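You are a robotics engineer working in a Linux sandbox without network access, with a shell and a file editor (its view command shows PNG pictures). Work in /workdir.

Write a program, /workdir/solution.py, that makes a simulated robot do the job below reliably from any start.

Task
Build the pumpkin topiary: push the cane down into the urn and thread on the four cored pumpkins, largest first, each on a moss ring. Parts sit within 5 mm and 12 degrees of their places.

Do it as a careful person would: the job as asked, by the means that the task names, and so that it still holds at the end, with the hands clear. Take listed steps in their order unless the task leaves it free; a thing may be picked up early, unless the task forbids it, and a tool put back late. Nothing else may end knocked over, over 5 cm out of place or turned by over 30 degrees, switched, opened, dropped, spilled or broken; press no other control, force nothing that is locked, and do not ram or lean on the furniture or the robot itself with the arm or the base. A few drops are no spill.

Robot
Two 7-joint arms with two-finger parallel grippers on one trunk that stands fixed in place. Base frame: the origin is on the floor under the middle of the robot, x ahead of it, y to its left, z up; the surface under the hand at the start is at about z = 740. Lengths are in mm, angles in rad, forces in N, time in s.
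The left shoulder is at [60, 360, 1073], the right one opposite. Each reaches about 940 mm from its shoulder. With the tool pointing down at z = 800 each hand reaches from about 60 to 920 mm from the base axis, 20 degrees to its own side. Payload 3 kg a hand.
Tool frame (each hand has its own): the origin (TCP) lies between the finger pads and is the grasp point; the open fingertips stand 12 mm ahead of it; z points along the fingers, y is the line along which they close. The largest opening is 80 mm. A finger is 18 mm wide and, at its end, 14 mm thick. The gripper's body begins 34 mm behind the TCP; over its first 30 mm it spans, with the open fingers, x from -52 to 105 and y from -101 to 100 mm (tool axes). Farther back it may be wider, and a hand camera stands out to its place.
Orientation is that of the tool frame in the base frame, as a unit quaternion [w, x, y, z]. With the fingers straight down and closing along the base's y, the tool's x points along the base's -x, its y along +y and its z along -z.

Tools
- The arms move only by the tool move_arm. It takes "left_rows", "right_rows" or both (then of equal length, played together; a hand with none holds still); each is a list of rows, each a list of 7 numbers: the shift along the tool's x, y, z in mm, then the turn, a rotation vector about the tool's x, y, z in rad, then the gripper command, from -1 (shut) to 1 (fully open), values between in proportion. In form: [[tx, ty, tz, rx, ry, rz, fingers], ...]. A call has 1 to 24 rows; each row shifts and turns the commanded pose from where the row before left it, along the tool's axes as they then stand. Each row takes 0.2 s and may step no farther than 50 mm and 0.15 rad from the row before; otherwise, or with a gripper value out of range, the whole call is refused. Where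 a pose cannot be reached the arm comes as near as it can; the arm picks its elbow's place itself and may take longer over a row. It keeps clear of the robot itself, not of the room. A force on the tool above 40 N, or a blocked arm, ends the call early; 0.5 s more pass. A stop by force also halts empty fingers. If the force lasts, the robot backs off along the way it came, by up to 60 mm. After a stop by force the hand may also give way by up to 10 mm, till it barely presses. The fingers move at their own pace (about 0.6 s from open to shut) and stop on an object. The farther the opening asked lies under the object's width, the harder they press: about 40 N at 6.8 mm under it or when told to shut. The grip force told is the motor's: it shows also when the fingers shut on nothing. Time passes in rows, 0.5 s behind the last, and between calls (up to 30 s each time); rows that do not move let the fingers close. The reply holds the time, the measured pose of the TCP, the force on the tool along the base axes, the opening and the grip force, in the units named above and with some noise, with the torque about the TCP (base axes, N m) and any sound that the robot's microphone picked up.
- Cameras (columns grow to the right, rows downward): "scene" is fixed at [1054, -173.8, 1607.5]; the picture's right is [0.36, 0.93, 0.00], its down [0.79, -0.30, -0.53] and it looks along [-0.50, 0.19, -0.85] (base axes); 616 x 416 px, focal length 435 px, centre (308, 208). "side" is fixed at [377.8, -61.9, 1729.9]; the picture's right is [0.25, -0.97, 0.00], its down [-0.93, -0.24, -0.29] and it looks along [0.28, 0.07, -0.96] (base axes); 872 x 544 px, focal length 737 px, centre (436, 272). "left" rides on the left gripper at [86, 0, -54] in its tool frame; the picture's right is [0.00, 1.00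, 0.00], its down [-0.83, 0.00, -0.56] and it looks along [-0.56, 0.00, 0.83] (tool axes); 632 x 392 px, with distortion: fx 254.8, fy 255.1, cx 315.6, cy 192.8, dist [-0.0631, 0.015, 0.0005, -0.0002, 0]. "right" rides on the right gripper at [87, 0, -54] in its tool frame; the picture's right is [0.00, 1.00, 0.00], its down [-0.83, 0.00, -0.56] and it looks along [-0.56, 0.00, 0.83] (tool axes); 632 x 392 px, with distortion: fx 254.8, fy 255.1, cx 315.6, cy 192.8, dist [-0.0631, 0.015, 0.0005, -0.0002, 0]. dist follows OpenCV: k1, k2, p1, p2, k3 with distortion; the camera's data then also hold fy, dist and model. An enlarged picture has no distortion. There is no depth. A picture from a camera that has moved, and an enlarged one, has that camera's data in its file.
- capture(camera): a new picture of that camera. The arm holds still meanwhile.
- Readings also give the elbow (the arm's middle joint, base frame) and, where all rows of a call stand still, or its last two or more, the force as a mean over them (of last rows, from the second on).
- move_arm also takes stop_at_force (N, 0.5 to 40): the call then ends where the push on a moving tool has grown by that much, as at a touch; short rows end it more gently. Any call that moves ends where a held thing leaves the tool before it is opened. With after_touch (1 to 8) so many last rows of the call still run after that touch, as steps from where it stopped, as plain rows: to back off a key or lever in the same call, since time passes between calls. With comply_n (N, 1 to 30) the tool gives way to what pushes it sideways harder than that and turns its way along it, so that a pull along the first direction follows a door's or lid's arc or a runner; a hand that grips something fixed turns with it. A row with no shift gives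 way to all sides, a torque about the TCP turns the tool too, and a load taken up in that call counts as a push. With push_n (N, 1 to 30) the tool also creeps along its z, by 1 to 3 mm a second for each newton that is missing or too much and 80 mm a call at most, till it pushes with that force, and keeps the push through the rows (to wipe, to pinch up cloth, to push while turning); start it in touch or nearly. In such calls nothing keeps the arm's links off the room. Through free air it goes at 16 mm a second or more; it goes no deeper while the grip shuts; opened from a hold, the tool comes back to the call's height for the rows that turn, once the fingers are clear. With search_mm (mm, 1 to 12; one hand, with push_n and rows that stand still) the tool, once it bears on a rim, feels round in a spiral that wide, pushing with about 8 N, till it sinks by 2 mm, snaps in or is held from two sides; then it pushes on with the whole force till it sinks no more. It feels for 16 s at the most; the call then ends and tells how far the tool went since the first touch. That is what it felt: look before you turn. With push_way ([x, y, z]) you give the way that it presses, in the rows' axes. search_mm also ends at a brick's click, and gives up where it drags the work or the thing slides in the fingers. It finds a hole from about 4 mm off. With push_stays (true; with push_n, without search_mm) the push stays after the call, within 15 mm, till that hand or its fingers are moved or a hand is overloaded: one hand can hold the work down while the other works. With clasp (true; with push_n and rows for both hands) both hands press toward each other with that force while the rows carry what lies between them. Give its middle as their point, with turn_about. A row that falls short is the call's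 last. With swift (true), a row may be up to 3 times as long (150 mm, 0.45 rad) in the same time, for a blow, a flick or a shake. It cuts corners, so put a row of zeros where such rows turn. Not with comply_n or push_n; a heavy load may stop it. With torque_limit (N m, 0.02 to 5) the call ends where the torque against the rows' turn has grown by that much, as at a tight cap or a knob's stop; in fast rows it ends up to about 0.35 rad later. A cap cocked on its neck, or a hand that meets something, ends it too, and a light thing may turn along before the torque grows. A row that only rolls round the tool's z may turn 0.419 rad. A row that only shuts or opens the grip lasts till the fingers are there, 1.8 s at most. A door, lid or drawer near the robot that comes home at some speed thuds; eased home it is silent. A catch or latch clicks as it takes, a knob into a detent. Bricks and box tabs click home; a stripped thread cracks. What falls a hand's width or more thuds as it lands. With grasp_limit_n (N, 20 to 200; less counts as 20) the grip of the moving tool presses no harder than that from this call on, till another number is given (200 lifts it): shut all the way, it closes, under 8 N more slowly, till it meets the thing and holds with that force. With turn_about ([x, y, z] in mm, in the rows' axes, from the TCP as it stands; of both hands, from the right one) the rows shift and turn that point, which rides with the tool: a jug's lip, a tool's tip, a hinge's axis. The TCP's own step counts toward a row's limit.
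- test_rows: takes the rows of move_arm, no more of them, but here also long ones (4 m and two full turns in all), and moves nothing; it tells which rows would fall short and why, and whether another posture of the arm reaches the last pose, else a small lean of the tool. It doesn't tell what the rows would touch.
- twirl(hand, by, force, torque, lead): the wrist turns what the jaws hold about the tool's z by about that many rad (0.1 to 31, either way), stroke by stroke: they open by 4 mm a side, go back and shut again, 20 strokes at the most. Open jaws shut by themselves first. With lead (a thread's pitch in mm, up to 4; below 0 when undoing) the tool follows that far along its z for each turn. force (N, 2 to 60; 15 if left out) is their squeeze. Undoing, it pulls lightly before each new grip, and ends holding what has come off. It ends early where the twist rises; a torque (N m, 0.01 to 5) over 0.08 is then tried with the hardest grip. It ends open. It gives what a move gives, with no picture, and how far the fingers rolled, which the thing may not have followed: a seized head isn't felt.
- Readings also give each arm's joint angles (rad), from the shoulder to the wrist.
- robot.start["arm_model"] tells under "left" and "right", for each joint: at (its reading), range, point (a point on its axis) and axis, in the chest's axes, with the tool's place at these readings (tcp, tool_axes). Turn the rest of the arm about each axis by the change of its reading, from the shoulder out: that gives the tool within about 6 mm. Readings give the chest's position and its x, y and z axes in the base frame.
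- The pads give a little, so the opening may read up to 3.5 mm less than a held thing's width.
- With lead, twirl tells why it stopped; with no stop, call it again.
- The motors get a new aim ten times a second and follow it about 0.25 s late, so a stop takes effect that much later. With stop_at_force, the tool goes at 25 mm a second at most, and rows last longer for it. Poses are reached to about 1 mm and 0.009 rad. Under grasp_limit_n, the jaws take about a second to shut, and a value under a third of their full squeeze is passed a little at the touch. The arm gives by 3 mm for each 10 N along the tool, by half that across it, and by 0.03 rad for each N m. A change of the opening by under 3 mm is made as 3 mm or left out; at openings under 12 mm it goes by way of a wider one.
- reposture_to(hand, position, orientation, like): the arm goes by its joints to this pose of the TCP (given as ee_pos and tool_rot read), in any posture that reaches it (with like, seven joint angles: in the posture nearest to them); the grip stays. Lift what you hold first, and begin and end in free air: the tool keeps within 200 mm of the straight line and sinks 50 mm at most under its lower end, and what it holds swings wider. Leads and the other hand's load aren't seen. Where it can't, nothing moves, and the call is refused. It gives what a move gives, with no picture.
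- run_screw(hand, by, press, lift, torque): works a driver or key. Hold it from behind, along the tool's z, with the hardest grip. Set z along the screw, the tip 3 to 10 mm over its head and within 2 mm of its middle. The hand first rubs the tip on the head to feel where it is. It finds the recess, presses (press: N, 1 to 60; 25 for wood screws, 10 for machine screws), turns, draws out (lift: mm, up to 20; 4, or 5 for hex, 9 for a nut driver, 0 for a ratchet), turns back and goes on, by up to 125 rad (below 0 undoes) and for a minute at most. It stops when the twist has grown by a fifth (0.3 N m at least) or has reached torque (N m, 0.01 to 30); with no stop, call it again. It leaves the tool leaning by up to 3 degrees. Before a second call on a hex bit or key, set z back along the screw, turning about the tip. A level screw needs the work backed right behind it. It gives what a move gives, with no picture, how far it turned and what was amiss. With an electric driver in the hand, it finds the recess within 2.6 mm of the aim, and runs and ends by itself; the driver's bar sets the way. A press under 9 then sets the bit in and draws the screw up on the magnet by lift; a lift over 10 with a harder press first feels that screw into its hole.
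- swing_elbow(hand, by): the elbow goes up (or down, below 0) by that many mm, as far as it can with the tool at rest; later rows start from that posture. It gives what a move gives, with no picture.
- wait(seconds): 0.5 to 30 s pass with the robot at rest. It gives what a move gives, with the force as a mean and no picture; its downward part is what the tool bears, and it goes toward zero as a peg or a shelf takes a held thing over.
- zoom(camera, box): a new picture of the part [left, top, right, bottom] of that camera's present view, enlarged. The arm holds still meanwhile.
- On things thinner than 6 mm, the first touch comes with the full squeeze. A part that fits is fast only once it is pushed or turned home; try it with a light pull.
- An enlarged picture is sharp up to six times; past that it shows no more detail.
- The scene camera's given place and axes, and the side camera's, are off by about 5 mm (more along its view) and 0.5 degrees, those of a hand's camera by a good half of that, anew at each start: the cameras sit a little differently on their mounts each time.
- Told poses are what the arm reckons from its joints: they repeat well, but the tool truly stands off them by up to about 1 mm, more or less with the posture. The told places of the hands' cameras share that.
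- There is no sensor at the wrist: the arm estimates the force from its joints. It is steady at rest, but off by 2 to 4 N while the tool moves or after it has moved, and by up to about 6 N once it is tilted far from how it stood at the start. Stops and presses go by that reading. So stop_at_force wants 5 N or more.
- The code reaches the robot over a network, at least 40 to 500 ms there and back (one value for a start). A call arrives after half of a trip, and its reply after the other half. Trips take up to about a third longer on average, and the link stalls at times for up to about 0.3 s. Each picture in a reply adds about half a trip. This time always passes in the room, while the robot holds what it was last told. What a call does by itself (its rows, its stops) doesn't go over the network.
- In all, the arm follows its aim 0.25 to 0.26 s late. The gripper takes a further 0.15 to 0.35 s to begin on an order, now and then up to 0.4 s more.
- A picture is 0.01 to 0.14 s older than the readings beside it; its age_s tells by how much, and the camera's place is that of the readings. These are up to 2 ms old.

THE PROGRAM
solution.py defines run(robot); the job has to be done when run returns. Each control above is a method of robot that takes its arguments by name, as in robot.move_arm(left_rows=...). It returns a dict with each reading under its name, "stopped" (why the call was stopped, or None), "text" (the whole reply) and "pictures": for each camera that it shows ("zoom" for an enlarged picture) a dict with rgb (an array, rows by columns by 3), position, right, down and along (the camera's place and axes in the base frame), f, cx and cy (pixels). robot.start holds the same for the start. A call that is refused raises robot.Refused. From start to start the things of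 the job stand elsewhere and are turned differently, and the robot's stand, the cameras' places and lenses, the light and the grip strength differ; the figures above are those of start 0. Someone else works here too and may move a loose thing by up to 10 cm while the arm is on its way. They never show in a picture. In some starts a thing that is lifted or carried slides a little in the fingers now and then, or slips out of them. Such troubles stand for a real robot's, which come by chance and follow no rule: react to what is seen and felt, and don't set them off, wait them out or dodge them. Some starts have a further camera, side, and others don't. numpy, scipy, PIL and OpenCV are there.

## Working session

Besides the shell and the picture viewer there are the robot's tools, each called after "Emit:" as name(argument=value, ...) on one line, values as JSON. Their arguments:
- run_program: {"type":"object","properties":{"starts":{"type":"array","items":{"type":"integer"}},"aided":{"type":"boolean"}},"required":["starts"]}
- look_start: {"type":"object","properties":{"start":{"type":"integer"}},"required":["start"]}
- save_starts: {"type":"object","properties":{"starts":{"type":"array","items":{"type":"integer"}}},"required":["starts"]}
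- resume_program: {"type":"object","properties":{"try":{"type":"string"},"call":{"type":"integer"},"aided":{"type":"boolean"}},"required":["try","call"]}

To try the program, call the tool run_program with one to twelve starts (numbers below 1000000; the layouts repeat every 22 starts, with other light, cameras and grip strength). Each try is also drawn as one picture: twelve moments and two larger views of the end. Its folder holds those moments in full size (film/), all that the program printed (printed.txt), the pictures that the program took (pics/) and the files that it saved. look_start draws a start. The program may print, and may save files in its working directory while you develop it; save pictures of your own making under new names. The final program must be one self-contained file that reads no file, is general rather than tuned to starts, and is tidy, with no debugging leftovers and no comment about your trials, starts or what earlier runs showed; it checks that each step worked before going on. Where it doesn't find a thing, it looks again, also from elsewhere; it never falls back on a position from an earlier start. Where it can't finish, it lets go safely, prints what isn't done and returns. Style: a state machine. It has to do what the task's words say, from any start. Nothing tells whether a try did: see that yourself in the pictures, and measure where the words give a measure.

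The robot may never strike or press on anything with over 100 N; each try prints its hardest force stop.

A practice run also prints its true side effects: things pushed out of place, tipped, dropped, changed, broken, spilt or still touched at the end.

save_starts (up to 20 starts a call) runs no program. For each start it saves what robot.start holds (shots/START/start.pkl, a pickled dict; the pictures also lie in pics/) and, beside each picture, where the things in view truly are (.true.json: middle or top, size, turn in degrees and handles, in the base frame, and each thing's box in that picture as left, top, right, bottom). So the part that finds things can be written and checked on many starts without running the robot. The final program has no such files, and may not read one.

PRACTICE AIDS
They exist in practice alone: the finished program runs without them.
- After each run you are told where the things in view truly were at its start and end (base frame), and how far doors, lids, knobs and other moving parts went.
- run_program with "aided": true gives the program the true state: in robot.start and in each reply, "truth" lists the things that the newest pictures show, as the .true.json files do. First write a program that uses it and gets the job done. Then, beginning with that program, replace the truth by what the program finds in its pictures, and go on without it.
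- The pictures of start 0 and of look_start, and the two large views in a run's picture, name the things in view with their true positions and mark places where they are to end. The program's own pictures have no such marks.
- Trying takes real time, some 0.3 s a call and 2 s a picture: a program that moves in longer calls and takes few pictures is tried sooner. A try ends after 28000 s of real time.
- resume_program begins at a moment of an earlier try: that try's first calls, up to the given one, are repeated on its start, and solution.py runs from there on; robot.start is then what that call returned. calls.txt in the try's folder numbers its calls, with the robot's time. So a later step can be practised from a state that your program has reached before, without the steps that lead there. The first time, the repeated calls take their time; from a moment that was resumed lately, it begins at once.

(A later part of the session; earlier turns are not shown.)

Emit:
run_program(starts=[4004,4005,4006,4007,4008,4009,4010,4011,4020,4022,4024,4025], aided=false)

```text
start 4004: the program ran to its end; ended at 877 s after 431 calls; force stops 0; side effects: none; picture: runs/037_start4004/film.png
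truly, at the start (base frame, mm): iron urn middle [697.0, -27.0, 782.0], turned 88.0 degrees; moss ring middle [758.0, 181.0, 759.0], turned 106.0 degrees; large cored pumpkin middle [841.0, -226.0, 771.0], turned -88.0 degrees; moss ring middle [740.0, -209.0, 759.0], turned -69.0 degrees; medium cored pumpkin middle [557.0, 167.0, 764.0], turned -52.0 degrees; moss ring middle [593.0, -240.0, 759.0], turned 146.0 degrees; small cored pumpkin middle [830.0, -25.0, 767.0], turned -83.0 degrees; moss ring middle [718.0, -140.0, 759.0], turned 84.0 degrees; stemmed cored pumpkin middle [823.0, -100.0, 771.0], turned 131.0 degrees; garden cane middle [611.0, -15.0, 768.0], turned 54.0 degrees; topiary board middle [711.0, -12.0, 754.0], turned -88.0 degrees
truly, at the end (base frame, mm): iron urn middle [697.0, -27.0, 782.0], turned 88.0 degrees; moss ring middle [696.0, -29.0, 815.0], turned 110.0 degrees; large cored pumpkin middle [696.0, -27.0, 842.0], turned -92.0 degrees; moss ring middle [697.0, -29.0, 869.0], turned -59.0 degrees; medium cored pumpkin middle [696.0, -27.0, 894.0], turned -61.0 degrees; moss ring middle [696.0, -27.0, 965.0], turned 157.0 degrees; small cored pumpkin middle [696.0, -28.0, 942.0], turned -63.0 degrees; moss ring middle [697.0, -29.0, 919.0], turned 102.0 degrees; stemmed cored pumpkin middle [697.0, -27.0, 991.0], turned 150.0 degrees; garden cane middle [697.0, -27.0, 879.0], turned 56.0 degrees
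The topiary is built.

start 4005: the program ran to its end; ended at 831 s after 487 calls; force stops 0; side effects: none; picture: runs/037_start4005/film.png
truly, at the start (base frame, mm): iron urn middle [806.0, -103.0, 782.0], turned -2.0 degrees; moss ring middle [635.0, 134.0, 759.0], turned 97.0 degrees; large cored pumpkin middle [804.0, -292.0, 771.0], turned -59.0 degrees; moss ring middle [711.0, 106.0, 759.0], turned 69.0 degrees; medium cored pumpkin middle [690.0, 220.0, 762.0], turned 78.0 degrees; moss ring middle [894.0, -284.0, 757.0], turned 62.0 degrees; small cored pumpkin middle [778.0, 138.0, 767.0], turned 90.0 degrees; moss ring middle [639.0, -233.0, 759.0], turned 97.0 degrees; stemmed cored pumpkin middle [831.0, -191.0, 771.0], turned -12.0 degrees; garden cane middle [656.0, -57.0, 768.0], turned 165.0 degrees; folded blue t-shirt middle [813.0, -463.0, 771.0], turned -89.0 degrees; folded blue t-shirt middle [811.0, -460.0, 750.0], turned -91.0 degrees; topiary board middle [756.0, -59.0, 754.0], turned -91.0 degrees
truly, at the end (base frame, mm): iron urn middle [806.0, -103.0, 782.0], turned -2.0 degrees; moss ring middle [805.0, -103.0, 965.0], turned 71.0 degrees; large cored pumpkin middle [806.0, -103.0, 842.0], turned -70.0 degrees; moss ring middle [806.0, -105.0, 919.0], turned 25.0 degrees; medium cored pumpkin middle [806.0, -102.0, 894.0], turned 103.0 degrees; moss ring middle [807.0, -103.0, 815.0], turned -130.0 degrees; small cored pumpkin middle [806.0, -104.0, 942.0], turned 76.0 degrees; moss ring middle [805.0, -102.0, 869.0], turned 98.0 degrees; stemmed cored pumpkin middle [806.0, -103.0, 991.0], turned 20.0 degrees; garden cane middle [806.0, -103.0, 879.0], turned 81.0 degrees
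aim_part: the right hand lost what it held
The topiary is built.

start 4006: the program ran to its end; ended at 727 s after 444 calls; force stops 0; side effects: none; picture: runs/037_start4006/film.png
truly, at the start (base frame, mm): iron urn middle [741.0, -70.0, 782.0], turned 87.0 degrees; moss ring middle [671.0, 127.0, 759.0], turned -166.0 degrees; large cored pumpkin middle [667.0, -183.0, 771.0], turned -81.0 degrees; moss ring middle [685.0, 65.0, 759.0], turned -90.0 degrees; medium cored pumpkin middle [564.0, 131.0, 762.0], turned -9.0 degrees; moss ring middle [602.0, -305.0, 759.0], turned 6.0 degrees; small cored pumpkin middle [596.0, 213.0, 761.0], turned 66.0 degrees; moss ring middle [757.0, 36.0, 759.0], turned 133.0 degrees; stemmed cored pumpkin middle [830.0, 8.0, 771.0], turned 174.0 degrees; garden cane middle [615.0, -60.0, 768.0], turned 172.0 degrees; topiary board middle [715.0, -60.0, 754.0], turned -90.0 degrees
truly, at the end (base frame, mm): iron urn middle [741.0, -70.0, 782.0], turned 87.0 degrees; moss ring middle [740.0, -71.0, 919.0], turned 172.0 degrees; large cored pumpkin middle [740.0, -70.0, 842.0], turned -64.0 degrees; moss ring middle [742.0, -69.0, 869.0], turned -77.0 degrees; medium cored pumpkin middle [741.0, -69.0, 894.0], turned 35.0 degrees; moss ring middle [740.0, -70.0, 965.0], turned 17.0 degrees; small cored pumpkin middle [741.0, -70.0, 942.0], turned -14.0 degrees; moss ring middle [742.0, -69.0, 815.0], turned 100.0 degrees; stemmed cored pumpkin middle [742.0, -69.0, 991.0], turned 142.0 degrees; garden cane middle [741.0, -70.0, 879.0], turned 67.0 degrees
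The topiary is built.

start 4007: the program ran to its end; ended at 954 s after 605 calls; force stops 0; side effects: none; picture: runs/037_start4007/film.png
truly, at the start (base frame, mm): iron urn middle [782.0, 183.0, 782.0], turned 173.0 degrees; moss ring middle [821.0, 311.0, 759.0], turned -177.0 degrees; large cored pumpkin middle [580.0, -130.0, 771.0], turned 107.0 degrees; moss ring middle [783.0, 45.0, 759.0], turned 41.0 degrees; medium cored pumpkin middle [564.0, 304.0, 763.0], turned -126.0 degrees; moss ring middle [856.0, -136.0, 756.0], turned -106.0 degrees; small cored pumpkin middle [731.0, 347.0, 767.0], turned -138.0 degrees; moss ring middle [814.0, -59.0, 759.0], turned 54.0 degrees; stemmed cored pumpkin middle [669.0, 47.0, 771.0], turned 175.0 degrees; garden cane middle [612.0, 102.0, 768.0], turned -162.0 degrees; topiary board middle [712.0, 102.0, 754.0], turned -90.0 degrees; folded blue t-shirt middle [763.0, -313.0, 771.0], turned -89.0 degrees
truly, at the end (base frame, mm): iron urn middle [782.0, 183.0, 782.0], turned 173.0 degrees; moss ring middle [783.0, 184.0, 815.0], turned 163.0 degrees; large cored pumpkin middle [783.0, 183.0, 842.0], turned 96.0 degrees; moss ring middle [782.0, 182.0, 869.0], turned 56.0 degrees; medium cored pumpkin middle [783.0, 183.0, 894.0], turned -138.0 degrees; moss ring middle [782.0, 183.0, 965.0], turned -56.0 degrees; small cored pumpkin middle [782.0, 184.0, 942.0], turned -145.0 degrees; moss ring middle [781.0, 183.0, 919.0], turned 89.0 degrees; stemmed cored pumpkin middle [782.0, 184.0, 991.0], turned 178.0 degrees; garden cane middle [783.0, 183.0, 879.0], turned -74.0 degrees
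choose: the medium pumpkin is not in sight
check_stack: the medium pumpkin is not on the cane
The topiary is built.

start 4008: the program ran to its end; ended at 748 s after 404 calls; force stops 0; side effects: none; picture: runs/037_start4008/film.png
truly, at the start (base frame, mm): iron urn middle [748.0, -56.0, 782.0], turned -88.0 degrees; moss ring middle [613.0, 186.0, 759.0], turned -91.0 degrees; large cored pumpkin middle [844.0, -285.0, 771.0], turned -111.0 degrees; moss ring middle [630.0, 92.0, 759.0], turned -75.0 degrees; medium cored pumpkin middle [805.0, 95.0, 769.0], turned 43.0 degrees; moss ring middle [575.0, -236.0, 758.0], turned -77.0 degrees; small cored pumpkin middle [707.0, 172.0, 767.0], turned -155.0 degrees; moss ring middle [661.0, -80.0, 759.0], turned -164.0 degrees; stemmed cored pumpkin middle [810.0, -153.0, 771.0], turned -14.0 degrees; garden cane middle [608.0, -61.0, 768.0], turned -179.0 degrees; folded blue t-shirt middle [763.0, -463.0, 771.0], turned -89.0 degrees; topiary board middle [708.0, -58.0, 754.0], turned -88.0 degrees; folded blue t-shirt middle [761.0, -460.0, 750.0], turned -91.0 degrees
truly, at the end (base frame, mm): iron urn middle [748.0, -56.0, 782.0], turned -88.0 degrees; moss ring middle [746.0, -56.0, 919.0], turned -99.0 degrees; large cored pumpkin middle [748.0, -57.0, 842.0], turned -112.0 degrees; moss ring middle [746.0, -57.0, 869.0], turned -76.0 degrees; medium cored pumpkin middle [747.0, -56.0, 894.0], turned 82.0 degrees; moss ring middle [747.0, -55.0, 965.0], turned -66.0 degrees; small cored pumpkin middle [748.0, -57.0, 942.0], turned -165.0 degrees; moss ring middle [748.0, -56.0, 815.0], turned -170.0 degrees; stemmed cored pumpkin middle [748.0, -57.0, 991.0], turned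 19.0 degrees; garden cane middle [748.0, -56.0, 879.0], turned 49.0 degrees
The topiary is built.

start 4009: the program ran to its end; ended at 670 s after 394 calls; force stops 0; side effects: none; picture: runs/037_start4009/film.png
truly, at the start (base frame, mm): iron urn middle [694.0, 15.0, 782.0], turned -77.0 degrees; moss ring middle [570.0, 218.0, 755.0], turned -21.0 degrees; large cored pumpkin middle [828.0, -185.0, 771.0], turned 116.0 degrees; moss ring middle [737.0, 285.0, 759.0], turned 37.0 degrees; medium cored pumpkin middle [730.0, 202.0, 769.0], turned 100.0 degrees; moss ring middle [695.0, -85.0, 759.0], turned -90.0 degrees; small cored pumpkin middle [828.0, 281.0, 767.0], turned 92.0 degrees; moss ring middle [655.0, -158.0, 759.0], turned -23.0 degrees; stemmed cored pumpkin middle [822.0, 184.0, 771.0], turned 117.0 degrees; garden cane middle [615.0, 40.0, 768.0], turned 29.0 degrees; folded blue t-shirt middle [763.0, -363.0, 771.0], turned -89.0 degrees; folded blue t-shirt middle [761.0, -360.0, 750.0], turned -91.0 degrees; topiary board middle [715.0, 40.0, 754.0], turned -90.0 degrees
truly, at the end (base frame, mm): iron urn middle [694.0, 15.0, 782.0], turned -77.0 degrees; moss ring middle [693.0, 16.0, 965.0], turned -41.0 degrees; large cored pumpkin middle [693.0, 15.0, 842.0], turned 114.0 degrees; moss ring middle [693.0, 15.0, 919.0], turned 20.0 degrees; medium cored pumpkin middle [693.0, 14.0, 894.0], turned 89.0 degrees; moss ring middle [694.0, 13.0, 815.0], turned -87.0 degrees; small cored pumpkin middle [693.0, 14.0, 942.0], turned 119.0 degrees; moss ring middle [692.0, 14.0, 869.0], turned -20.0 degrees; stemmed cored pumpkin middle [693.0, 15.0, 991.0], turned 136.0 degrees; garden cane middle [693.0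, 15.0, 879.0], turned -62.0 degrees
The topiary is built.

start 4010: the program ran to its end; ended at 762 s after 457 calls; force stops 0; side effects: none; picture: runs/037_start4010/film.png
truly, at the start (base frame, mm): iron urn middle [755.0, 40.0, 782.0], turned -90.0 degrees; moss ring middle [711.0, 272.0, 759.0], turned -107.0 degrees; large cored pumpkin middle [732.0, -163.0, 771.0], turned -13.0 degrees; moss ring middle [674.0, 151.0, 759.0], turned -72.0 degrees; medium cored pumpkin middle [785.0, 155.0, 769.0], turned -50.0 degrees; moss ring middle [771.0, -46.0, 759.0], turned -169.0 degrees; small cored pumpkin middle [782.0, 242.0, 767.0], turned -10.0 degrees; moss ring middle [856.0, -201.0, 757.0], turned -90.0 degrees; stemmed cored pumpkin middle [561.0, -135.0, 761.0], turned -46.0 degrees; garden cane middle [615.0, 40.0, 768.0], turned 179.0 degrees; topiary board middle [715.0, 40.0, 754.0], turned -90.0 degrees; folded blue t-shirt middle [763.0, -363.0, 771.0], turned -89.0 degrees; folded blue t-shirt middle [761.0, -360.0, 750.0], turned -91.0 degrees
truly, at the end (base frame, mm): iron urn middle [755.0, 40.0, 782.0], turned -90.0 degrees; moss ring middle [753.0, 37.0, 919.0], turned -119.0 degrees; large cored pumpkin middle [755.0, 39.0, 842.0], turned -54.0 degrees; moss ring middle [753.0, 39.0, 869.0], turned -95.0 degrees; medium cored pumpkin middle [753.0, 38.0, 894.0], turned -99.0 degrees; moss ring middle [755.0, 38.0, 815.0], turned -169.0 degrees; small cored pumpkin middle [753.0, 38.0, 942.0], turned -6.0 degrees; moss ring middle [754.0, 38.0, 965.0], turned -110.0 degrees; stemmed cored pumpkin middle [754.0, 38.0, 991.0], turned 110.0 degrees; garden cane middle [754.0, 39.0, 879.0], turned -51.0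 degrees
approach_part: the large pumpkin is no longer where it was
The topiary is built.

start 4011: the program ran to its end; ended at 800 s after 456 calls; force stops 0; side effects: none; picture: runs/037_start4011/film.png
truly, at the start (base frame, mm): iron urn middle [702.0, -61.0, 782.0], turned -174.0 degrees; moss ring middle [687.0, 43.0, 759.0], turned -47.0 degrees; large cored pumpkin middle [764.0, -282.0, 771.0], turned -12.0 degrees; moss ring middle [574.0, 19.0, 757.0], turned 0.0 degrees; medium cored pumpkin middle [575.0, 215.0, 763.0], turned -159.0 degrees; moss ring middle [811.0, 4.0, 759.0], turned 157.0 degrees; small cored pumpkin middle [731.0, 124.0, 767.0], turned 167.0 degrees; moss ring middle [805.0, -145.0, 759.0], turned 44.0 degrees; stemmed cored pumpkin middle [837.0, 77.0, 771.0], turned 9.0 degrees; garden cane middle [615.0, -46.0, 768.0], turned 22.0 degrees; topiary board middle [715.0, -48.0, 754.0], turned -91.0 degrees; folded blue t-shirt middle [763.0, -463.0, 771.0], turned -89.0 degrees; folded blue t-shirt middle [761.0, -460.0, 750.0], turned -91.0 degrees; orange t-shirt middle [977.0, -76.0, 766.0], its own corners (two of the hem, then the upper outer ends) [[995.0, -84.0, 741.0], [961.0, -26.0, 741.0], [939.0, 10.0, 745.0], [1043.0, -149.0, 741.0]], the middle of its top edge [977.0, 38.0, 741.0], 24% lying open
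truly, at the end (base frame, mm): iron urn middle [702.0, -61.0, 782.0], turned -174.0 degrees; moss ring middle [703.0, -61.0, 815.0], turned -64.0 degrees; large cored pumpkin middle [702.0, -60.0, 842.0], turned -12.0 degrees; moss ring middle [702.0, -62.0, 965.0], turned 27.0 degrees; medium cored pumpkin middle [701.0, -60.0, 894.0], turned 177.0 degrees; moss ring middle [702.0, -59.0, 919.0], turned -156.0 degrees; small cored pumpkin middle [701.0, -61.0, 942.0], turned 153.0 degrees; moss ring middle [702.0, -61.0, 869.0], turned 62.0 degrees; stemmed cored pumpkin middle [702.0, -61.0, 991.0], turned 10.0 degrees; garden cane middle [702.0, -60.0, 879.0], turned 55.0 degrees
The topiary is built.

start 4020: the program ran to its end; ended at 735 s after 456 calls; force stops 0; side effects: none; picture: runs/037_start4020/film.png
truly, at the start (base frame, mm): iron urn middle [712.0, -19.0, 782.0], turned 68.0 degrees; moss ring middle [577.0, 289.0, 759.0], turned -14.0 degrees; large cored pumpkin middle [854.0, -126.0, 771.0], turned 158.0 degrees; moss ring middle [663.0, 164.0, 759.0], turned 4.0 degrees; medium cored pumpkin middle [749.0, 253.0, 769.0], turned 132.0 degrees; moss ring middle [820.0, 8.0, 759.0], turned -91.0 degrees; small cored pumpkin middle [812.0, 349.0, 767.0], turned 112.0 degrees; moss ring middle [692.0, -144.0, 759.0], turned 23.0 degrees; stemmed cored pumpkin middle [600.0, -77.0, 771.0], turned 13.0 degrees; garden cane middle [612.0, 87.0, 768.0], turned 97.0 degrees; folded blue t-shirt middle [763.0, -313.0, 771.0], turned -89.0 degrees; folded blue t-shirt middle [761.0, -310.0, 750.0], turned -91.0 degrees; topiary board middle [712.0, 92.0, 754.0], turned -87.0 degrees
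truly, at the end (base frame, mm): iron urn middle [712.0, -19.0, 782.0], turned 68.0 degrees; moss ring middle [712.0, -17.0, 965.0], turned -30.0 degrees; large cored pumpkin middle [712.0, -19.0, 842.0], turned -151.0 degrees; moss ring middle [711.0, -19.0, 919.0], turned -29.0 degrees; medium cored pumpkin middle [711.0, -19.0, 894.0], turned 131.0 degrees; moss ring middle [711.0, -20.0, 869.0], turned 42.0 degrees; small cored pumpkin middle [711.0, -19.0, 942.0], turned 96.0 degrees; moss ring middle [711.0, -20.0, 815.0], turned -4.0 degrees; stemmed cored pumpkin middle [712.0, -19.0, 991.0], turned 8.0 degrees; garden cane middle [711.0, -19.0, 879.0], turned 62.0 degrees
pick: the fingers got no proper hold
The topiary is built.

start 4022: the program ran to its end; ended at 890 s after 535 calls; force stops 0; side effects: none; picture: runs/037_start4022/film.png
truly, at the start (base frame, mm): iron urn middle [761.0, -152.0, 782.0], turned -179.0 degrees; moss ring middle [765.0, 212.0, 755.0], turned -2.0 degrees; large cored pumpkin middle [717.0, -44.0, 771.0], turned 164.0 degrees; moss ring middle [670.0, -133.0, 759.0], turned -176.0 degrees; medium cored pumpkin middle [782.0, 118.0, 769.0], turned -103.0 degrees; moss ring middle [861.0, -259.0, 755.0], turned 91.0 degrees; small cored pumpkin middle [669.0, 260.0, 756.0], turned -43.0 degrees; moss ring middle [575.0, -228.0, 757.0], turned -103.0 degrees; stemmed cored pumpkin middle [702.0, 35.0, 771.0], turned -171.0 degrees; garden cane middle [615.0, -60.0, 768.0], turned 155.0 degrees; topiary board middle [715.0, -60.0, 754.0], turned -90.0 degrees
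truly, at the end (base frame, mm): iron urn middle [761.0, -152.0, 782.0], turned -179.0 degrees; moss ring middle [759.0, -153.0, 919.0], turned 28.0 degrees; large cored pumpkin middle [761.0, -152.0, 842.0], turned -170.0 degrees; moss ring middle [761.0, -153.0, 869.0], turned -172.0 degrees; medium cored pumpkin middle [760.0, -153.0, 894.0], turned -120.0 degrees; moss ring middle [762.0, -153.0, 815.0], turned 171.0 degrees; small cored pumpkin middle [760.0, -152.0, 942.0], turned -22.0 degrees; moss ring middle [759.0, -152.0, 965.0], turned -110.0 degrees; stemmed cored pumpkin middle [761.0, -152.0, 991.0], turned -179.0 degrees; garden cane middle [760.0, -152.0, 879.0], turned 71.0 degrees
aim_part: the right hand lost what it held
The topiary is built.

start 4024: the program ran to its end; ended at 1140 s after 571 calls; force stops 0; side effects: none; picture: runs/037_start4024/film.png
truly, at the start (base frame, mm): iron urn middle [691.0, -92.0, 782.0], turned 92.0 degrees; moss ring middle [774.0, 183.0, 759.0], turned 2.0 degrees; large cored pumpkin middle [757.0, -292.0, 771.0], turned -32.0 degrees; moss ring middle [568.0, 93.0, 757.0], turned -138.0 degrees; medium cored pumpkin middle [722.0, 47.0, 769.0], turned -126.0 degrees; moss ring middle [593.0, -249.0, 759.0], turned 48.0 degrees; small cored pumpkin middle [645.0, 217.0, 758.0], turned -62.0 degrees; moss ring middle [793.0, -56.0, 759.0], turned 63.0 degrees; stemmed cored pumpkin middle [799.0, 60.0, 771.0], turned -15.0 degrees; garden cane middle [612.0, -62.0, 768.0], turned 29.0 degrees; topiary board middle [712.0, -60.0, 754.0], turned -89.0 degrees
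truly, at the end (base frame, mm): iron urn middle [691.0, -92.0, 782.0], turned 92.0 degrees; moss ring middle [690.0, -93.0, 919.0], turned -19.0 degrees; large cored pumpkin middle [691.0, -93.0, 842.0], turned -40.0 degrees; moss ring middle [689.0, -93.0, 965.0], turned 178.0 degrees; medium cored pumpkin middle [690.0, -93.0, 894.0], turned -178.0 degrees; moss ring middle [690.0, -92.0, 869.0], turned 54.0 degrees; small cored pumpkin middle [690.0, -93.0, 942.0], turned -107.0 degrees; moss ring middle [692.0, -94.0, 815.0], turned 148.0 degrees; stemmed cored pumpkin middle [692.0, -93.0, 991.0], turned 16.0 degrees; garden cane middle [691.0, -92.0, 879.0], turned 54.0 degrees
pick: the left hand lost what it held
pick: the left hand lost what it held
aim_part: the left hand lost what it held
The topiary is built.

start 4025: the program ran to its end; ended at 712 s after 408 calls; force stops 0; side effects: none; picture: runs/037_start4025/film.png
truly, at the start (base frame, mm): iron urn middle [791.0, -65.0, 782.0], turned -88.0 degrees; moss ring middle [732.0, 192.0, 759.0], turned 104.0 degrees; large cored pumpkin middle [759.0, -225.0, 771.0], turned 166.0 degrees; moss ring middle [573.0, 182.0, 759.0], turned -169.0 degrees; medium cored pumpkin middle [817.0, 64.0, 769.0], turned 84.0 degrees; moss ring middle [691.0, 34.0, 759.0], turned -124.0 degrees; small cored pumpkin middle [831.0, 196.0, 767.0], turned 66.0 degrees; moss ring middle [639.0, -259.0, 759.0], turned -25.0 degrees; stemmed cored pumpkin middle [659.0, -110.0, 771.0], turned -83.0 degrees; garden cane middle [613.0, -55.0, 768.0], turned 179.0 degrees; topiary board middle [713.0, -52.0, 754.0], turned -88.0 degrees
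truly, at the end (base frame, mm): iron urn middle [791.0, -65.0, 782.0], turned -88.0 degrees; moss ring middle [790.0, -67.0, 919.0], turned 108.0 degrees; large cored pumpkin middle [791.0, -65.0, 842.0], turned 154.0 degrees; moss ring middle [791.0, -65.0, 965.0], turned -175.0 degrees; medium cored pumpkin middle [789.0, -65.0, 894.0], turned 55.0 degrees; moss ring middle [791.0, -65.0, 815.0], turned -148.0 degrees; small cored pumpkin middle [790.0, -66.0, 942.0], turned 68.0 degrees; moss ring middle [790.0, -64.0, 869.0], turned -18.0 degrees; stemmed cored pumpkin middle [790.0, -65.0, 991.0], turned -116.0 degrees; garden cane middle [790.0, -65.0, 879.0], turned 64.0 degrees
approach_part: the stemmed pumpkin is no longer where it was
The topiary is built.
```

```bash
cd /workdir; ls runs/037_start4004/film; python3 - <<'E'
import glob
from PIL import Image, ImageDraw
ds=sorted(glob.glob('/workdir/runs/037_*')); S=Image.new('RGB',(6*280,2*380))
for i,d in enumerate(ds):
    f=sorted(glob.glob(d+'/film/*.png'))[-1]; im=Image.open(f).convert('RGB'); w,h=im.size
    im=im.crop((int(w*.30),int(h*.2),int(w*.62),int(h*.84))).resize((280,380),Image.LANCZOS); ImageDraw.Draw(im).text((4,4),d[-4:],fill='yellow'); S.paste(im,(i%6*280,i//6*380))
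S.save('/tmp/ends.png')
E
```

```text
00_0s.png
01_34s.png
02_69s.png
03_93s.png
04_135s.png
05_199s.png
06_288s.png
07_405s.png
08_556s.png
09_654s.png
10_767s.png
11_877s.png
```

View /tmp/ends.png

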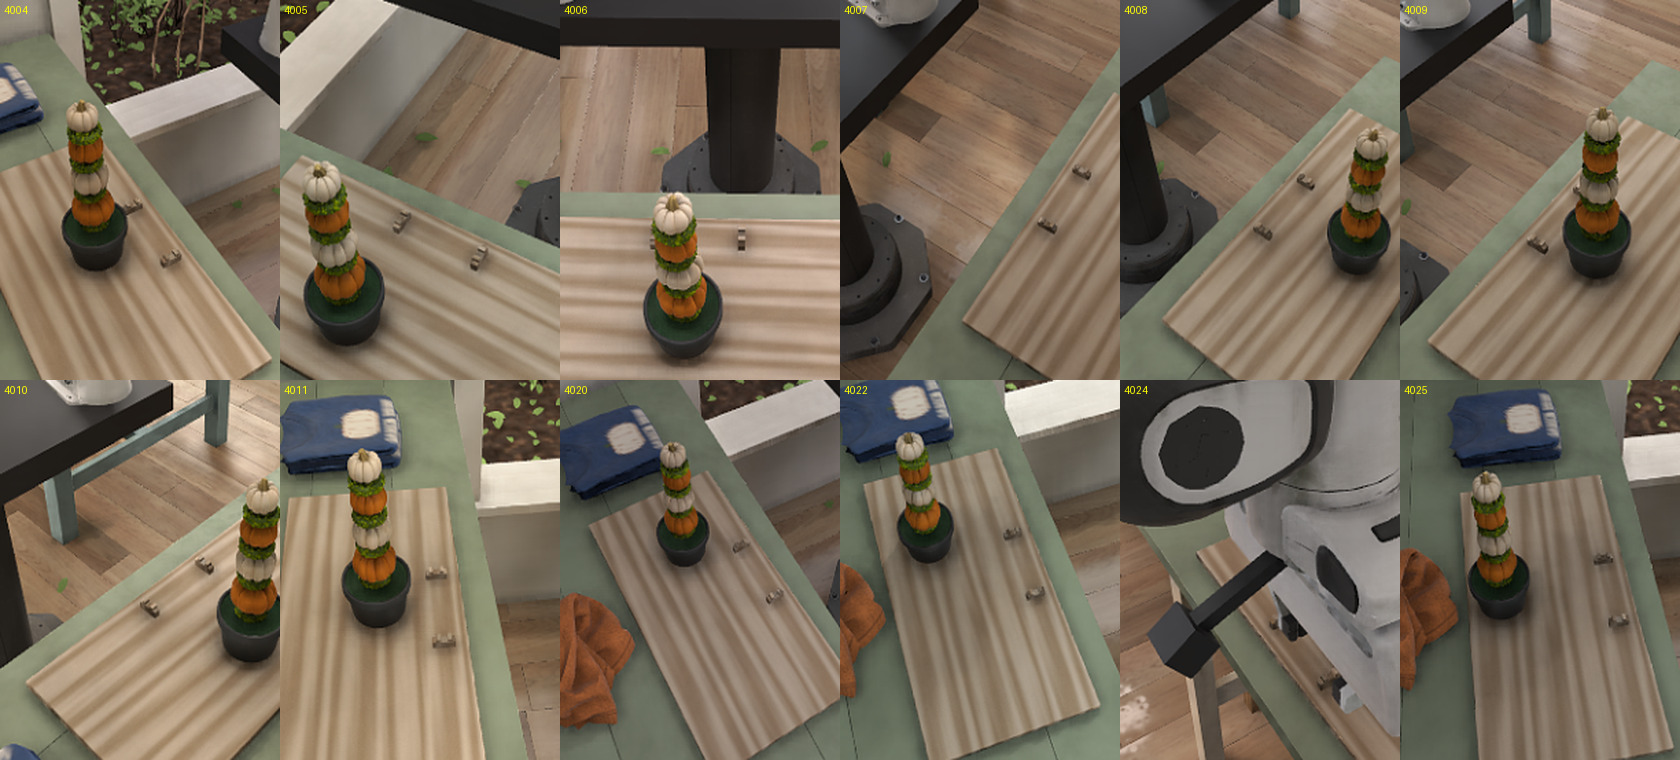

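Emit:
run_program(starts=[3008,4012,4013,4014,4015,4016,4017,4018,4019,4021,4023,4029], aided=false)

```text
start 3008: the program ran to its end; ended at 723 s after 454 calls; force stops 0; side effects: none; picture: runs/038_start3008/film.png
truly, at the start (base frame, mm): iron urn middle [712.0, -19.0, 782.0], turned 68.0 degrees; moss ring middle [577.0, 290.0, 759.0], turned -14.0 degrees; large cored pumpkin middle [854.0, -126.0, 771.0], turned 158.0 degrees; moss ring middle [663.0, 164.0, 759.0], turned 4.0 degrees; medium cored pumpkin middle [749.0, 253.0, 769.0], turned 132.0 degrees; moss ring middle [820.0, 9.0, 759.0], turned -91.0 degrees; small cored pumpkin middle [812.0, 350.0, 767.0], turned 112.0 degrees; moss ring middle [692.0, -144.0, 759.0], turned 23.0 degrees; stemmed cored pumpkin middle [600.0, -77.0, 771.0], turned 13.0 degrees; garden cane middle [612.0, 87.0, 768.0], turned 97.0 degrees
truly, at the end (base frame, mm): iron urn middle [712.0, -19.0, 782.0], turned 68.0 degrees; moss ring middle [711.0, -19.0, 965.0], turned -31.0 degrees; large cored pumpkin middle [712.0, -19.0, 842.0], turned 178.0 degrees; moss ring middle [712.0, -19.0, 919.0], turned -18.0 degrees; medium cored pumpkin middle [712.0, -18.0, 894.0], turned 131.0 degrees; moss ring middle [712.0, -19.0, 869.0], turned 29.0 degrees; small cored pumpkin middle [712.0, -18.0, 942.0], turned 103.0 degrees; moss ring middle [713.0, -19.0, 815.0], turned 41.0 degrees; stemmed cored pumpkin middle [713.0, -19.0, 991.0], turned 10.0 degrees; garden cane middle [712.0, -19.0, 879.0], turned 72.0 degrees
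pick: the hand met something on its way in
The topiary is built.

start 4012: the program ran to its end; ended at 765 s after 470 calls; force stops 0; side effects: none; picture: runs/038_start4012/film.png
truly, at the start (base frame, mm): iron urn middle [782.0, 68.0, 782.0], turned -86.0 degrees; moss ring middle [670.0, 182.0, 759.0], turned 178.0 degrees; large cored pumpkin middle [743.0, -125.0, 771.0], turned 12.0 degrees; moss ring middle [744.0, -28.0, 759.0], turned 40.0 degrees; medium cored pumpkin middle [561.0, 344.0, 761.0], turned 18.0 degrees; moss ring middle [573.0, 123.0, 756.0], turned 94.0 degrees; small cored pumpkin middle [795.0, 268.0, 767.0], turned 0.0 degrees; moss ring middle [568.0, 53.0, 755.0], turned 12.0 degrees; stemmed cored pumpkin middle [777.0, 188.0, 771.0], turned 110.0 degrees; garden cane middle [615.0, 90.0, 768.0], turned 174.0 degrees; topiary board middle [715.0, 90.0, 754.0], turned -90.0 degrees; folded blue t-shirt middle [763.0, -313.0, 771.0], turned -89.0 degrees
truly, at the end (base frame, mm): iron urn middle [782.0, 68.0, 782.0], turned -86.0 degrees; moss ring middle [782.0, 69.0, 815.0], turned 176.0 degrees; large cored pumpkin middle [782.0, 69.0, 842.0], turned 3.0 degrees; moss ring middle [782.0, 69.0, 869.0], turned 65.0 degrees; medium cored pumpkin middle [782.0, 67.0, 894.0], turned 0.0 degrees; moss ring middle [783.0, 68.0, 919.0], turned 57.0 degrees; small cored pumpkin middle [782.0, 67.0, 942.0], turned -54.0 degrees; moss ring middle [781.0, 68.0, 965.0], turned 26.0 degrees; stemmed cored pumpkin middle [783.0, 67.0, 991.0], turned 62.0 degrees; garden cane middle [782.0, 68.0, 879.0], turned -72.0 degrees
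approach_part: the left arm finds no free way
The topiary is built.

start 4013: the program ran to its end; ended at 779 s after 500 calls; force stops 0; side effects: none; picture: runs/038_start4013/film.png
truly, at the start (base frame, mm): iron urn middle [710.0, 88.0, 782.0], turned 176.0 degrees; moss ring middle [725.0, 330.0, 759.0], turned 51.0 degrees; large cored pumpkin middle [806.0, -124.0, 771.0], turned 26.0 degrees; moss ring middle [637.0, 349.0, 759.0], turned -134.0 degrees; medium cored pumpkin middle [565.0, 249.0, 763.0], turned -78.0 degrees; moss ring middle [804.0, 156.0, 759.0], turned -8.0 degrees; small cored pumpkin middle [817.0, 53.0, 767.0], turned -14.0 degrees; moss ring middle [623.0, -119.0, 759.0], turned -27.0 degrees; stemmed cored pumpkin middle [711.0, -78.0, 771.0], turned -59.0 degrees; garden cane middle [615.0, 90.0, 768.0], turned 87.0 degrees; topiary board middle [715.0, 90.0, 754.0], turned -90.0 degrees; folded blue t-shirt middle [763.0, -313.0, 771.0], turned -89.0 degrees; folded blue t-shirt middle [761.0, -310.0, 750.0], turned -91.0 degrees
truly, at the end (base frame, mm): iron urn middle [710.0, 88.0, 782.0], turned 176.0 degrees; moss ring middle [709.0, 87.0, 869.0], turned 51.0 degrees; large cored pumpkin middle [710.0, 88.0, 842.0], turned 28.0 degrees; moss ring middle [709.0, 87.0, 965.0], turned -150.0 degrees; medium cored pumpkin middle [710.0, 87.0, 894.0], turned -81.0 degrees; moss ring middle [711.0, 89.0, 919.0], turned 50.0 degrees; small cored pumpkin middle [710.0, 87.0, 942.0], turned -101.0 degrees; moss ring middle [710.0, 87.0, 815.0], turned -28.0 degrees; stemmed cored pumpkin middle [709.0, 88.0, 991.0], turned -48.0 degrees; garden cane middle [710.0, 87.0, 879.0], turned -56.0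 degrees
approach_part: the moss ring is no longer where it was
The topiary is built.

start 4014: the program ran to its end; ended at 663 s after 391 calls; force stops 0; side effects: none; picture: runs/038_start4014/film.png
truly, at the start (base frame, mm): iron urn middle [739.0, 90.0, 782.0], turned -91.0 degrees; moss ring middle [743.0, 194.0, 759.0], turned -115.0 degrees; large cored pumpkin middle [732.0, -105.0, 771.0], turned -177.0 degrees; moss ring middle [749.0, 294.0, 759.0], turned 109.0 degrees; medium cored pumpkin middle [851.0, 257.0, 763.0], turned -129.0 degrees; moss ring middle [582.0, -79.0, 759.0], turned -1.0 degrees; small cored pumpkin middle [576.0, 283.0, 767.0], turned 117.0 degrees; moss ring middle [724.0, -4.0, 759.0], turned 153.0 degrees; stemmed cored pumpkin middle [818.0, -108.0, 771.0], turned 86.0 degrees; garden cane middle [599.0, 94.0, 768.0], turned 176.0 degrees; topiary board middle [699.0, 91.0, 754.0], turned -91.0 degrees; folded blue t-shirt middle [763.0, -313.0, 771.0], turned -89.0 degrees; folded blue t-shirt middle [761.0, -310.0, 750.0], turned -91.0 degrees
truly, at the end (base frame, mm): iron urn middle [739.0, 90.0, 782.0], turned -91.0 degrees; moss ring middle [739.0, 91.0, 869.0], turned -163.0 degrees; large cored pumpkin middle [738.0, 90.0, 842.0], turned 177.0 degrees; moss ring middle [737.0, 91.0, 919.0], turned 93.0 degrees; medium cored pumpkin middle [738.0, 91.0, 894.0], turned 168.0 degrees; moss ring middle [738.0, 90.0, 965.0], turned -1.0 degrees; small cored pumpkin middle [738.0, 92.0, 942.0], turned 109.0 degrees; moss ring middle [738.0, 92.0, 815.0], turned 120.0 degrees; stemmed cored pumpkin middle [739.0, 90.0, 991.0], turned 81.0 degrees; garden cane middle [738.0, 91.0,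 879.0], turned -55.0 degrees; folded blue t-shirt middle [763.0, -313.0, 771.0], turned -89.0 degrees; folded blue t-shirt middle [761.0, -310.0, 750.0], turned -91.0 degrees
The topiary is built.

start 4015: the program ran to its end; ended at 810 s after 420 calls; force stops 0; side effects: none; picture: runs/038_start4015/film.png
truly, at the start (base frame, mm): iron urn middle [729.0, 96.0, 782.0], turned -49.0 degrees; moss ring middle [672.0, 223.0, 759.0], turned -165.0 degrees; large cored pumpkin middle [690.0, -140.0, 771.0], turned 139.0 degrees; moss ring middle [590.0, 273.0, 759.0], turned -105.0 degrees; medium cored pumpkin middle [822.0, 242.0, 769.0], turned -85.0 degrees; moss ring middle [572.0, 38.0, 756.0], turned 90.0 degrees; small cored pumpkin middle [749.0, 336.0, 767.0], turned -18.0 degrees; moss ring middle [861.0, -117.0, 755.0], turned 124.0 degrees; stemmed cored pumpkin middle [725.0, -28.0, 771.0], turned -133.0 degrees; garden cane middle [615.0, 90.0, 768.0], turned -176.0 degrees; folded blue t-shirt middle [763.0, -313.0, 771.0], turned -89.0 degrees; folded blue t-shirt middle [761.0, -310.0, 750.0], turned -91.0 degrees; topiary board middle [715.0, 90.0, 754.0], turned -90.0 degrees
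truly, at the end (base frame, mm): iron urn middle [729.0, 96.0, 782.0], turned -49.0 degrees; moss ring middle [730.0, 95.0, 815.0], turned 177.0 degrees; large cored pumpkin middle [728.0, 95.0, 842.0], turned 154.0 degrees; moss ring middle [727.0, 95.0, 869.0], turned -112.0 degrees; medium cored pumpkin middle [729.0, 96.0, 894.0], turned -48.0 degrees; moss ring middle [726.0, 97.0, 965.0], turned 78.0 degrees; small cored pumpkin middle [728.0, 97.0, 942.0], turned -32.0 degrees; moss ring middle [728.0, 96.0, 919.0], turned 161.0 degrees; stemmed cored pumpkin middle [727.0, 97.0, 991.0], turned -155.0 degrees; garden cane middle [728.0, 96.0, 879.0], turned -54.0 degrees
The topiary is built.

start 4016: the program ran to its end; ended at 833 s after 420 calls; force stops 0; side effects: none; picture: runs/038_start4016/film.png
truly, at the start (base frame, mm): iron urn middle [754.0, -19.0, 782.0], turned -91.0 degrees; moss ring middle [682.0, 82.0, 759.0], turned -99.0 degrees; large cored pumpkin middle [723.0, -227.0, 771.0], turned 74.0 degrees; moss ring middle [831.0, 192.0, 759.0], turned 101.0 degrees; medium cored pumpkin middle [823.0, 93.0, 769.0], turned -151.0 degrees; moss ring middle [595.0, 174.0, 759.0], turned -51.0 degrees; small cored pumpkin middle [755.0, 236.0, 767.0], turned -155.0 degrees; moss ring middle [611.0, -232.0, 759.0], turned -141.0 degrees; stemmed cored pumpkin middle [823.0, -115.0, 771.0], turned -169.0 degrees; garden cane middle [614.0, -18.0, 768.0], turned 179.0 degrees; folded blue t-shirt middle [763.0, -413.0, 771.0], turned -89.0 degrees; topiary board middle [714.0, -19.0, 754.0], turned -91.0 degrees; folded blue t-shirt middle [761.0, -410.0, 750.0], turned -91.0 degrees
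truly, at the end (base frame, mm): iron urn middle [754.0, -19.0, 782.0], turned -91.0 degrees; moss ring middle [753.0, -19.0, 815.0], turned -84.0 degrees; large cored pumpkin middle [753.0, -18.0, 842.0], turned 71.0 degrees; moss ring middle [754.0, -19.0, 919.0], turned 120.0 degrees; medium cored pumpkin middle [754.0, -20.0, 894.0], turned 159.0 degrees; moss ring middle [754.0, -20.0, 869.0], turned -55.0 degrees; small cored pumpkin middle [755.0, -19.0, 942.0], turned -153.0 degrees; moss ring middle [754.0, -19.0, 965.0], turned -133.0 degrees; stemmed cored pumpkin middle [755.0, -18.0, 991.0], turned -135.0 degrees; garden cane middle [754.0, -19.0, 879.0], turned 59.0 degrees
approach_part: the large pumpkin is no longer where it was
The topiary is built.

start 4017: the program ran to its end; ended at 755 s after 442 calls; force stops 0; side effects: none; picture: runs/038_start4017/film.png
truly, at the start (base frame, mm): iron urn middle [792.0, -134.0, 782.0], turned -160.0 degrees; moss ring middle [590.0, 208.0, 756.0], turned 93.0 degrees; large cored pumpkin middle [769.0, -286.0, 771.0], turned -157.0 degrees; moss ring middle [681.0, -158.0, 759.0], turned 118.0 degrees; medium cored pumpkin middle [836.0, 174.0, 769.0], turned -151.0 degrees; moss ring middle [611.0, -262.0, 759.0], turned -176.0 degrees; small cored pumpkin middle [671.0, -5.0, 767.0], turned 90.0 degrees; moss ring middle [670.0, -265.0, 759.0], turned -90.0 degrees; stemmed cored pumpkin middle [782.0, 35.0, 771.0], turned 10.0 degrees; garden cane middle [615.0, -60.0, 768.0], turned 166.0 degrees; topiary board middle [715.0, -60.0, 754.0], turned -90.0 degrees; folded blue t-shirt middle [763.0, -463.0, 771.0], turned -89.0 degrees; folded blue t-shirt middle [761.0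, -460.0, 750.0], turned -91.0 degrees
truly, at the end (base frame, mm): iron urn middle [792.0, -134.0, 782.0], turned -160.0 degrees; moss ring middle [792.0, -135.0, 965.0], turned 91.0 degrees; large cored pumpkin middle [792.0, -134.0, 842.0], turned -106.0 degrees; moss ring middle [793.0, -135.0, 815.0], turned 123.0 degrees; medium cored pumpkin middle [793.0, -134.0, 894.0], turned -171.0 degrees; moss ring middle [792.0, -135.0, 919.0], turned -175.0 degrees; small cored pumpkin middle [794.0, -135.0, 942.0], turned 66.0 degrees; moss ring middle [792.0, -135.0, 869.0], turned -46.0 degrees; stemmed cored pumpkin middle [793.0, -134.0, 991.0], turned 0.0 degrees; garden cane middle [793.0, -134.0, 879.0], turned 69.0 degrees
aim_part: the left hand lost what it held
The topiary is built.

start 4018: the program ran to its end; ended at 657 s after 402 calls; force stops 0; side effects: none; picture: runs/038_start4018/film.png
truly, at the start (base frame, mm): iron urn middle [747.0, 112.0, 782.0], turned -91.0 degrees; moss ring middle [797.0, 359.0, 759.0], turned 102.0 degrees; large cored pumpkin middle [853.0, -89.0, 766.0], turned -94.0 degrees; moss ring middle [652.0, 281.0, 759.0], turned -23.0 degrees; medium cored pumpkin middle [778.0, 209.0, 769.0], turned -81.0 degrees; moss ring middle [601.0, -37.0, 759.0], turned 165.0 degrees; small cored pumpkin middle [579.0, 305.0, 767.0], turned -18.0 degrees; moss ring middle [593.0, -100.0, 759.0], turned 7.0 degrees; stemmed cored pumpkin middle [732.0, 22.0, 771.0], turned -147.0 degrees; garden cane middle [607.0, 113.0, 768.0], turned -180.0 degrees; folded blue t-shirt middle [763.0, -313.0, 771.0], turned -89.0 degrees; folded blue t-shirt middle [761.0, -310.0, 750.0], turned -91.0 degrees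; topiary board middle [707.0, 112.0, 754.0], turned -91.0 degrees
truly, at the end (base frame, mm): iron urn middle [747.0, 111.0, 782.0], turned -91.0 degrees; moss ring middle [749.0, 112.0, 919.0], turned 102.0 degrees; large cored pumpkin middle [747.0, 110.0, 842.0], turned -26.0 degrees; moss ring middle [748.0, 110.0, 815.0], turned -60.0 degrees; medium cored pumpkin middle [747.0, 110.0, 894.0], turned -114.0 degrees; moss ring middle [747.0, 112.0, 869.0], turned 141.0 degrees; small cored pumpkin middle [749.0, 111.0, 942.0], turned -27.0 degrees; moss ring middle [748.0, 111.0, 965.0], turned 6.0 degrees; stemmed cored pumpkin middle [748.0, 111.0, 991.0], turned -122.0 degrees; garden cane middle [747.0, 111.0, 879.0], turned -56.0 degrees
The topiary is built.

start 4019: the program ran to its end; ended at 843 s after 541 calls; force stops 0; side effects: none; picture: runs/038_start4019/film.png
truly, at the start (base frame, mm): iron urn middle [748.0, 107.0, 782.0], turned -86.0 degrees; moss ring middle [585.0, 274.0, 759.0], turned 3.0 degrees; large cored pumpkin middle [871.0, -77.0, 765.0], turned 101.0 degrees; moss ring middle [644.0, 217.0, 759.0], turned -167.0 degrees; medium cored pumpkin middle [774.0, 3.0, 769.0], turned -119.0 degrees; moss ring middle [751.0, 205.0, 759.0], turned -25.0 degrees; small cored pumpkin middle [774.0, 323.0, 767.0], turned -61.0 degrees; moss ring middle [764.0, -126.0, 759.0], turned 30.0 degrees; stemmed cored pumpkin middle [642.0, -114.0, 771.0], turned -161.0 degrees; garden cane middle [608.0, 98.0, 768.0], turned -178.0 degrees; folded blue t-shirt middle [763.0, -313.0, 771.0], turned -89.0 degrees; folded blue t-shirt middle [761.0, -310.0, 750.0], turned -91.0 degrees; topiary board middle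 [708.0, 104.0, 754.0], turned -86.0 degrees
truly, at the end (base frame, mm): iron urn middle [748.0, 107.0, 782.0], turned -86.0 degrees; moss ring middle [747.0, 106.0, 919.0], turned -4.0 degrees; large cored pumpkin middle [748.0, 108.0, 842.0], turned 140.0 degrees; moss ring middle [747.0, 109.0, 869.0], turned 167.0 degrees; medium cored pumpkin middle [748.0, 107.0, 894.0], turned -91.0 degrees; moss ring middle [747.0, 108.0, 815.0], turned -72.0 degrees; small cored pumpkin middle [747.0, 108.0, 942.0], turned -58.0 degrees; moss ring middle [746.0, 108.0, 965.0], turned 45.0 degrees; stemmed cored pumpkin middle [747.0, 108.0, 991.0], turned -169.0 degrees; garden cane middle [748.0, 108.0, 879.0], turned -58.0 degrees
aim_part: the left hand lost what it held
aim_part: the left hand lost what it held
aim_part: the left hand lost what it held
The topiary is built.

start 4021: the program ran to its end; ended at 626 s after 404 calls; force stops 0; side effects: none; picture: runs/038_start4021/film.png
truly, at the start (base frame, mm): iron urn middle [735.0, 162.0, 782.0], turned -88.0 degrees; moss ring middle [576.0, 310.0, 759.0], turned -157.0 degrees; large cored pumpkin middle [811.0, -59.0, 771.0], turned 0.0 degrees; moss ring middle [754.0, 46.0, 759.0], turned -72.0 degrees; medium cored pumpkin middle [732.0, 390.0, 769.0], turned 179.0 degrees; moss ring middle [679.0, 35.0, 759.0], turned -88.0 degrees; small cored pumpkin middle [809.0, 399.0, 767.0], turned 162.0 degrees; moss ring middle [650.0, 113.0, 759.0], turned -179.0 degrees; stemmed cored pumpkin middle [613.0, -66.0, 771.0], turned 56.0 degrees; garden cane middle [595.0, 157.0, 768.0], turned -179.0 degrees; topiary board middle [695.0, 161.0, 754.0], turned -88.0 degrees
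truly, at the end (base frame, mm): iron urn middle [735.0, 162.0, 782.0], turned -88.0 degrees; moss ring middle [734.0, 161.0, 965.0], turned -163.0 degrees; large cored pumpkin middle [735.0, 161.0, 842.0], turned 9.0 degrees; moss ring middle [735.0, 162.0, 869.0], turned -45.0 degrees; medium cored pumpkin middle [736.0, 161.0, 894.0], turned 166.0 degrees; moss ring middle [735.0, 162.0, 919.0], turned -72.0 degrees; small cored pumpkin middle [736.0, 161.0, 942.0], turned 164.0 degrees; moss ring middle [735.0, 160.0, 815.0], turned 162.0 degrees; stemmed cored pumpkin middle [735.0, 161.0, 991.0], turned 55.0 degrees; garden cane middle [735.0, 161.0, 879.0], turned -58.0 degrees; folded blue t-shirt middle [763.0, -263.0, 771.0], turned -89.0 degrees; folded blue t-shirt middle [761.0, -260.0, 750.0], turned -91.0 degrees
approach_part: the large pumpkin is no longer where it was
The topiary is built.

start 4023: the program ran to its end; ended at 621 s after 376 calls; force stops 0; side effects: none; picture: runs/038_start4023/film.png
truly, at the start (base frame, mm): iron urn middle [735.0, -50.0, 782.0], turned -92.0 degrees; moss ring middle [798.0, 199.0, 759.0], turned -14.0 degrees; large cored pumpkin middle [747.0, -250.0, 771.0], turned -92.0 degrees; moss ring middle [571.0, 127.0, 759.0], turned 122.0 degrees; medium cored pumpkin middle [661.0, -168.0, 769.0], turned 164.0 degrees; moss ring middle [579.0, -198.0, 759.0], turned 90.0 degrees; small cored pumpkin middle [726.0, 184.0, 767.0], turned 133.0 degrees; moss ring middle [615.0, -275.0, 759.0], turned -109.0 degrees; stemmed cored pumpkin middle [644.0, -80.0, 771.0], turned -24.0 degrees; garden cane middle [596.0, -44.0, 768.0], turned 174.0 degrees; topiary board middle [695.0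, -48.0, 754.0], turned -92.0 degrees
truly, at the end (base frame, mm): iron urn middle [735.0, -50.0, 782.0], turned -92.0 degrees; moss ring middle [734.0, -50.0, 965.0], turned -14.0 degrees; large cored pumpkin middle [736.0, -50.0, 842.0], turned -97.0 degrees; moss ring middle [737.0, -49.0, 869.0], turned 116.0 degrees; medium cored pumpkin middle [736.0, -51.0, 894.0], turned -179.0 degrees; moss ring middle [736.0, -49.0, 815.0], turned 91.0 degrees; small cored pumpkin middle [735.0, -50.0, 942.0], turned 122.0 degrees; moss ring middle [735.0, -49.0, 919.0], turned -97.0 degrees; stemmed cored pumpkin middle [735.0, -49.0, 991.0], turned -30.0 degrees; garden cane middle [735.0, -50.0, 879.0], turned 54.0 degrees
The topiary is built.

start 4029: the program ran to its end; ended at 973 s after 571 calls; force stops 0; side effects: none; picture: runs/038_start4029/film.png
truly, at the start (base frame, mm): iron urn middle [782.0, 183.0, 782.0], turned 173.0 degrees; moss ring middle [821.0, 311.0, 759.0], turned -177.0 degrees; large cored pumpkin middle [580.0, -130.0, 771.0], turned 107.0 degrees; moss ring middle [783.0, 45.0, 759.0], turned 41.0 degrees; medium cored pumpkin middle [564.0, 304.0, 763.0], turned -126.0 degrees; moss ring middle [856.0, -136.0, 756.0], turned -106.0 degrees; small cored pumpkin middle [731.0, 347.0, 767.0], turned -138.0 degrees; moss ring middle [814.0, -59.0, 759.0], turned 54.0 degrees; stemmed cored pumpkin middle [669.0, 47.0, 771.0], turned 175.0 degrees; garden cane middle [612.0, 102.0, 768.0], turned -162.0 degrees; folded blue t-shirt middle [763.0, -313.0, 771.0], turned -89.0 degrees; folded blue t-shirt middle [761.0, -310.0, 750.0], turned -91.0 degrees; topiary board middle [712.0, 102.0, 754.0], turned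 -90.0 degrees
truly, at the end (base frame, mm): iron urn middle [782.0, 183.0, 782.0], turned 173.0 degrees; moss ring middle [783.0, 183.0, 815.0], turned -164.0 degrees; large cored pumpkin middle [783.0, 183.0, 842.0], turned 96.0 degrees; moss ring middle [782.0, 183.0, 869.0], turned 56.0 degrees; medium cored pumpkin middle [783.0, 184.0, 894.0], turned -137.0 degrees; moss ring middle [781.0, 183.0, 965.0], turned -38.0 degrees; small cored pumpkin middle [782.0, 184.0, 942.0], turned -148.0 degrees; moss ring middle [782.0, 185.0, 919.0], turned 89.0 degrees; stemmed cored pumpkin middle [782.0, 185.0, 991.0], turned 178.0 degrees; garden cane middle [783.0, 184.0, 879.0], turned -70.0 degrees
approach_part: the moss ring is no longer where it was
The topiary is built.
```

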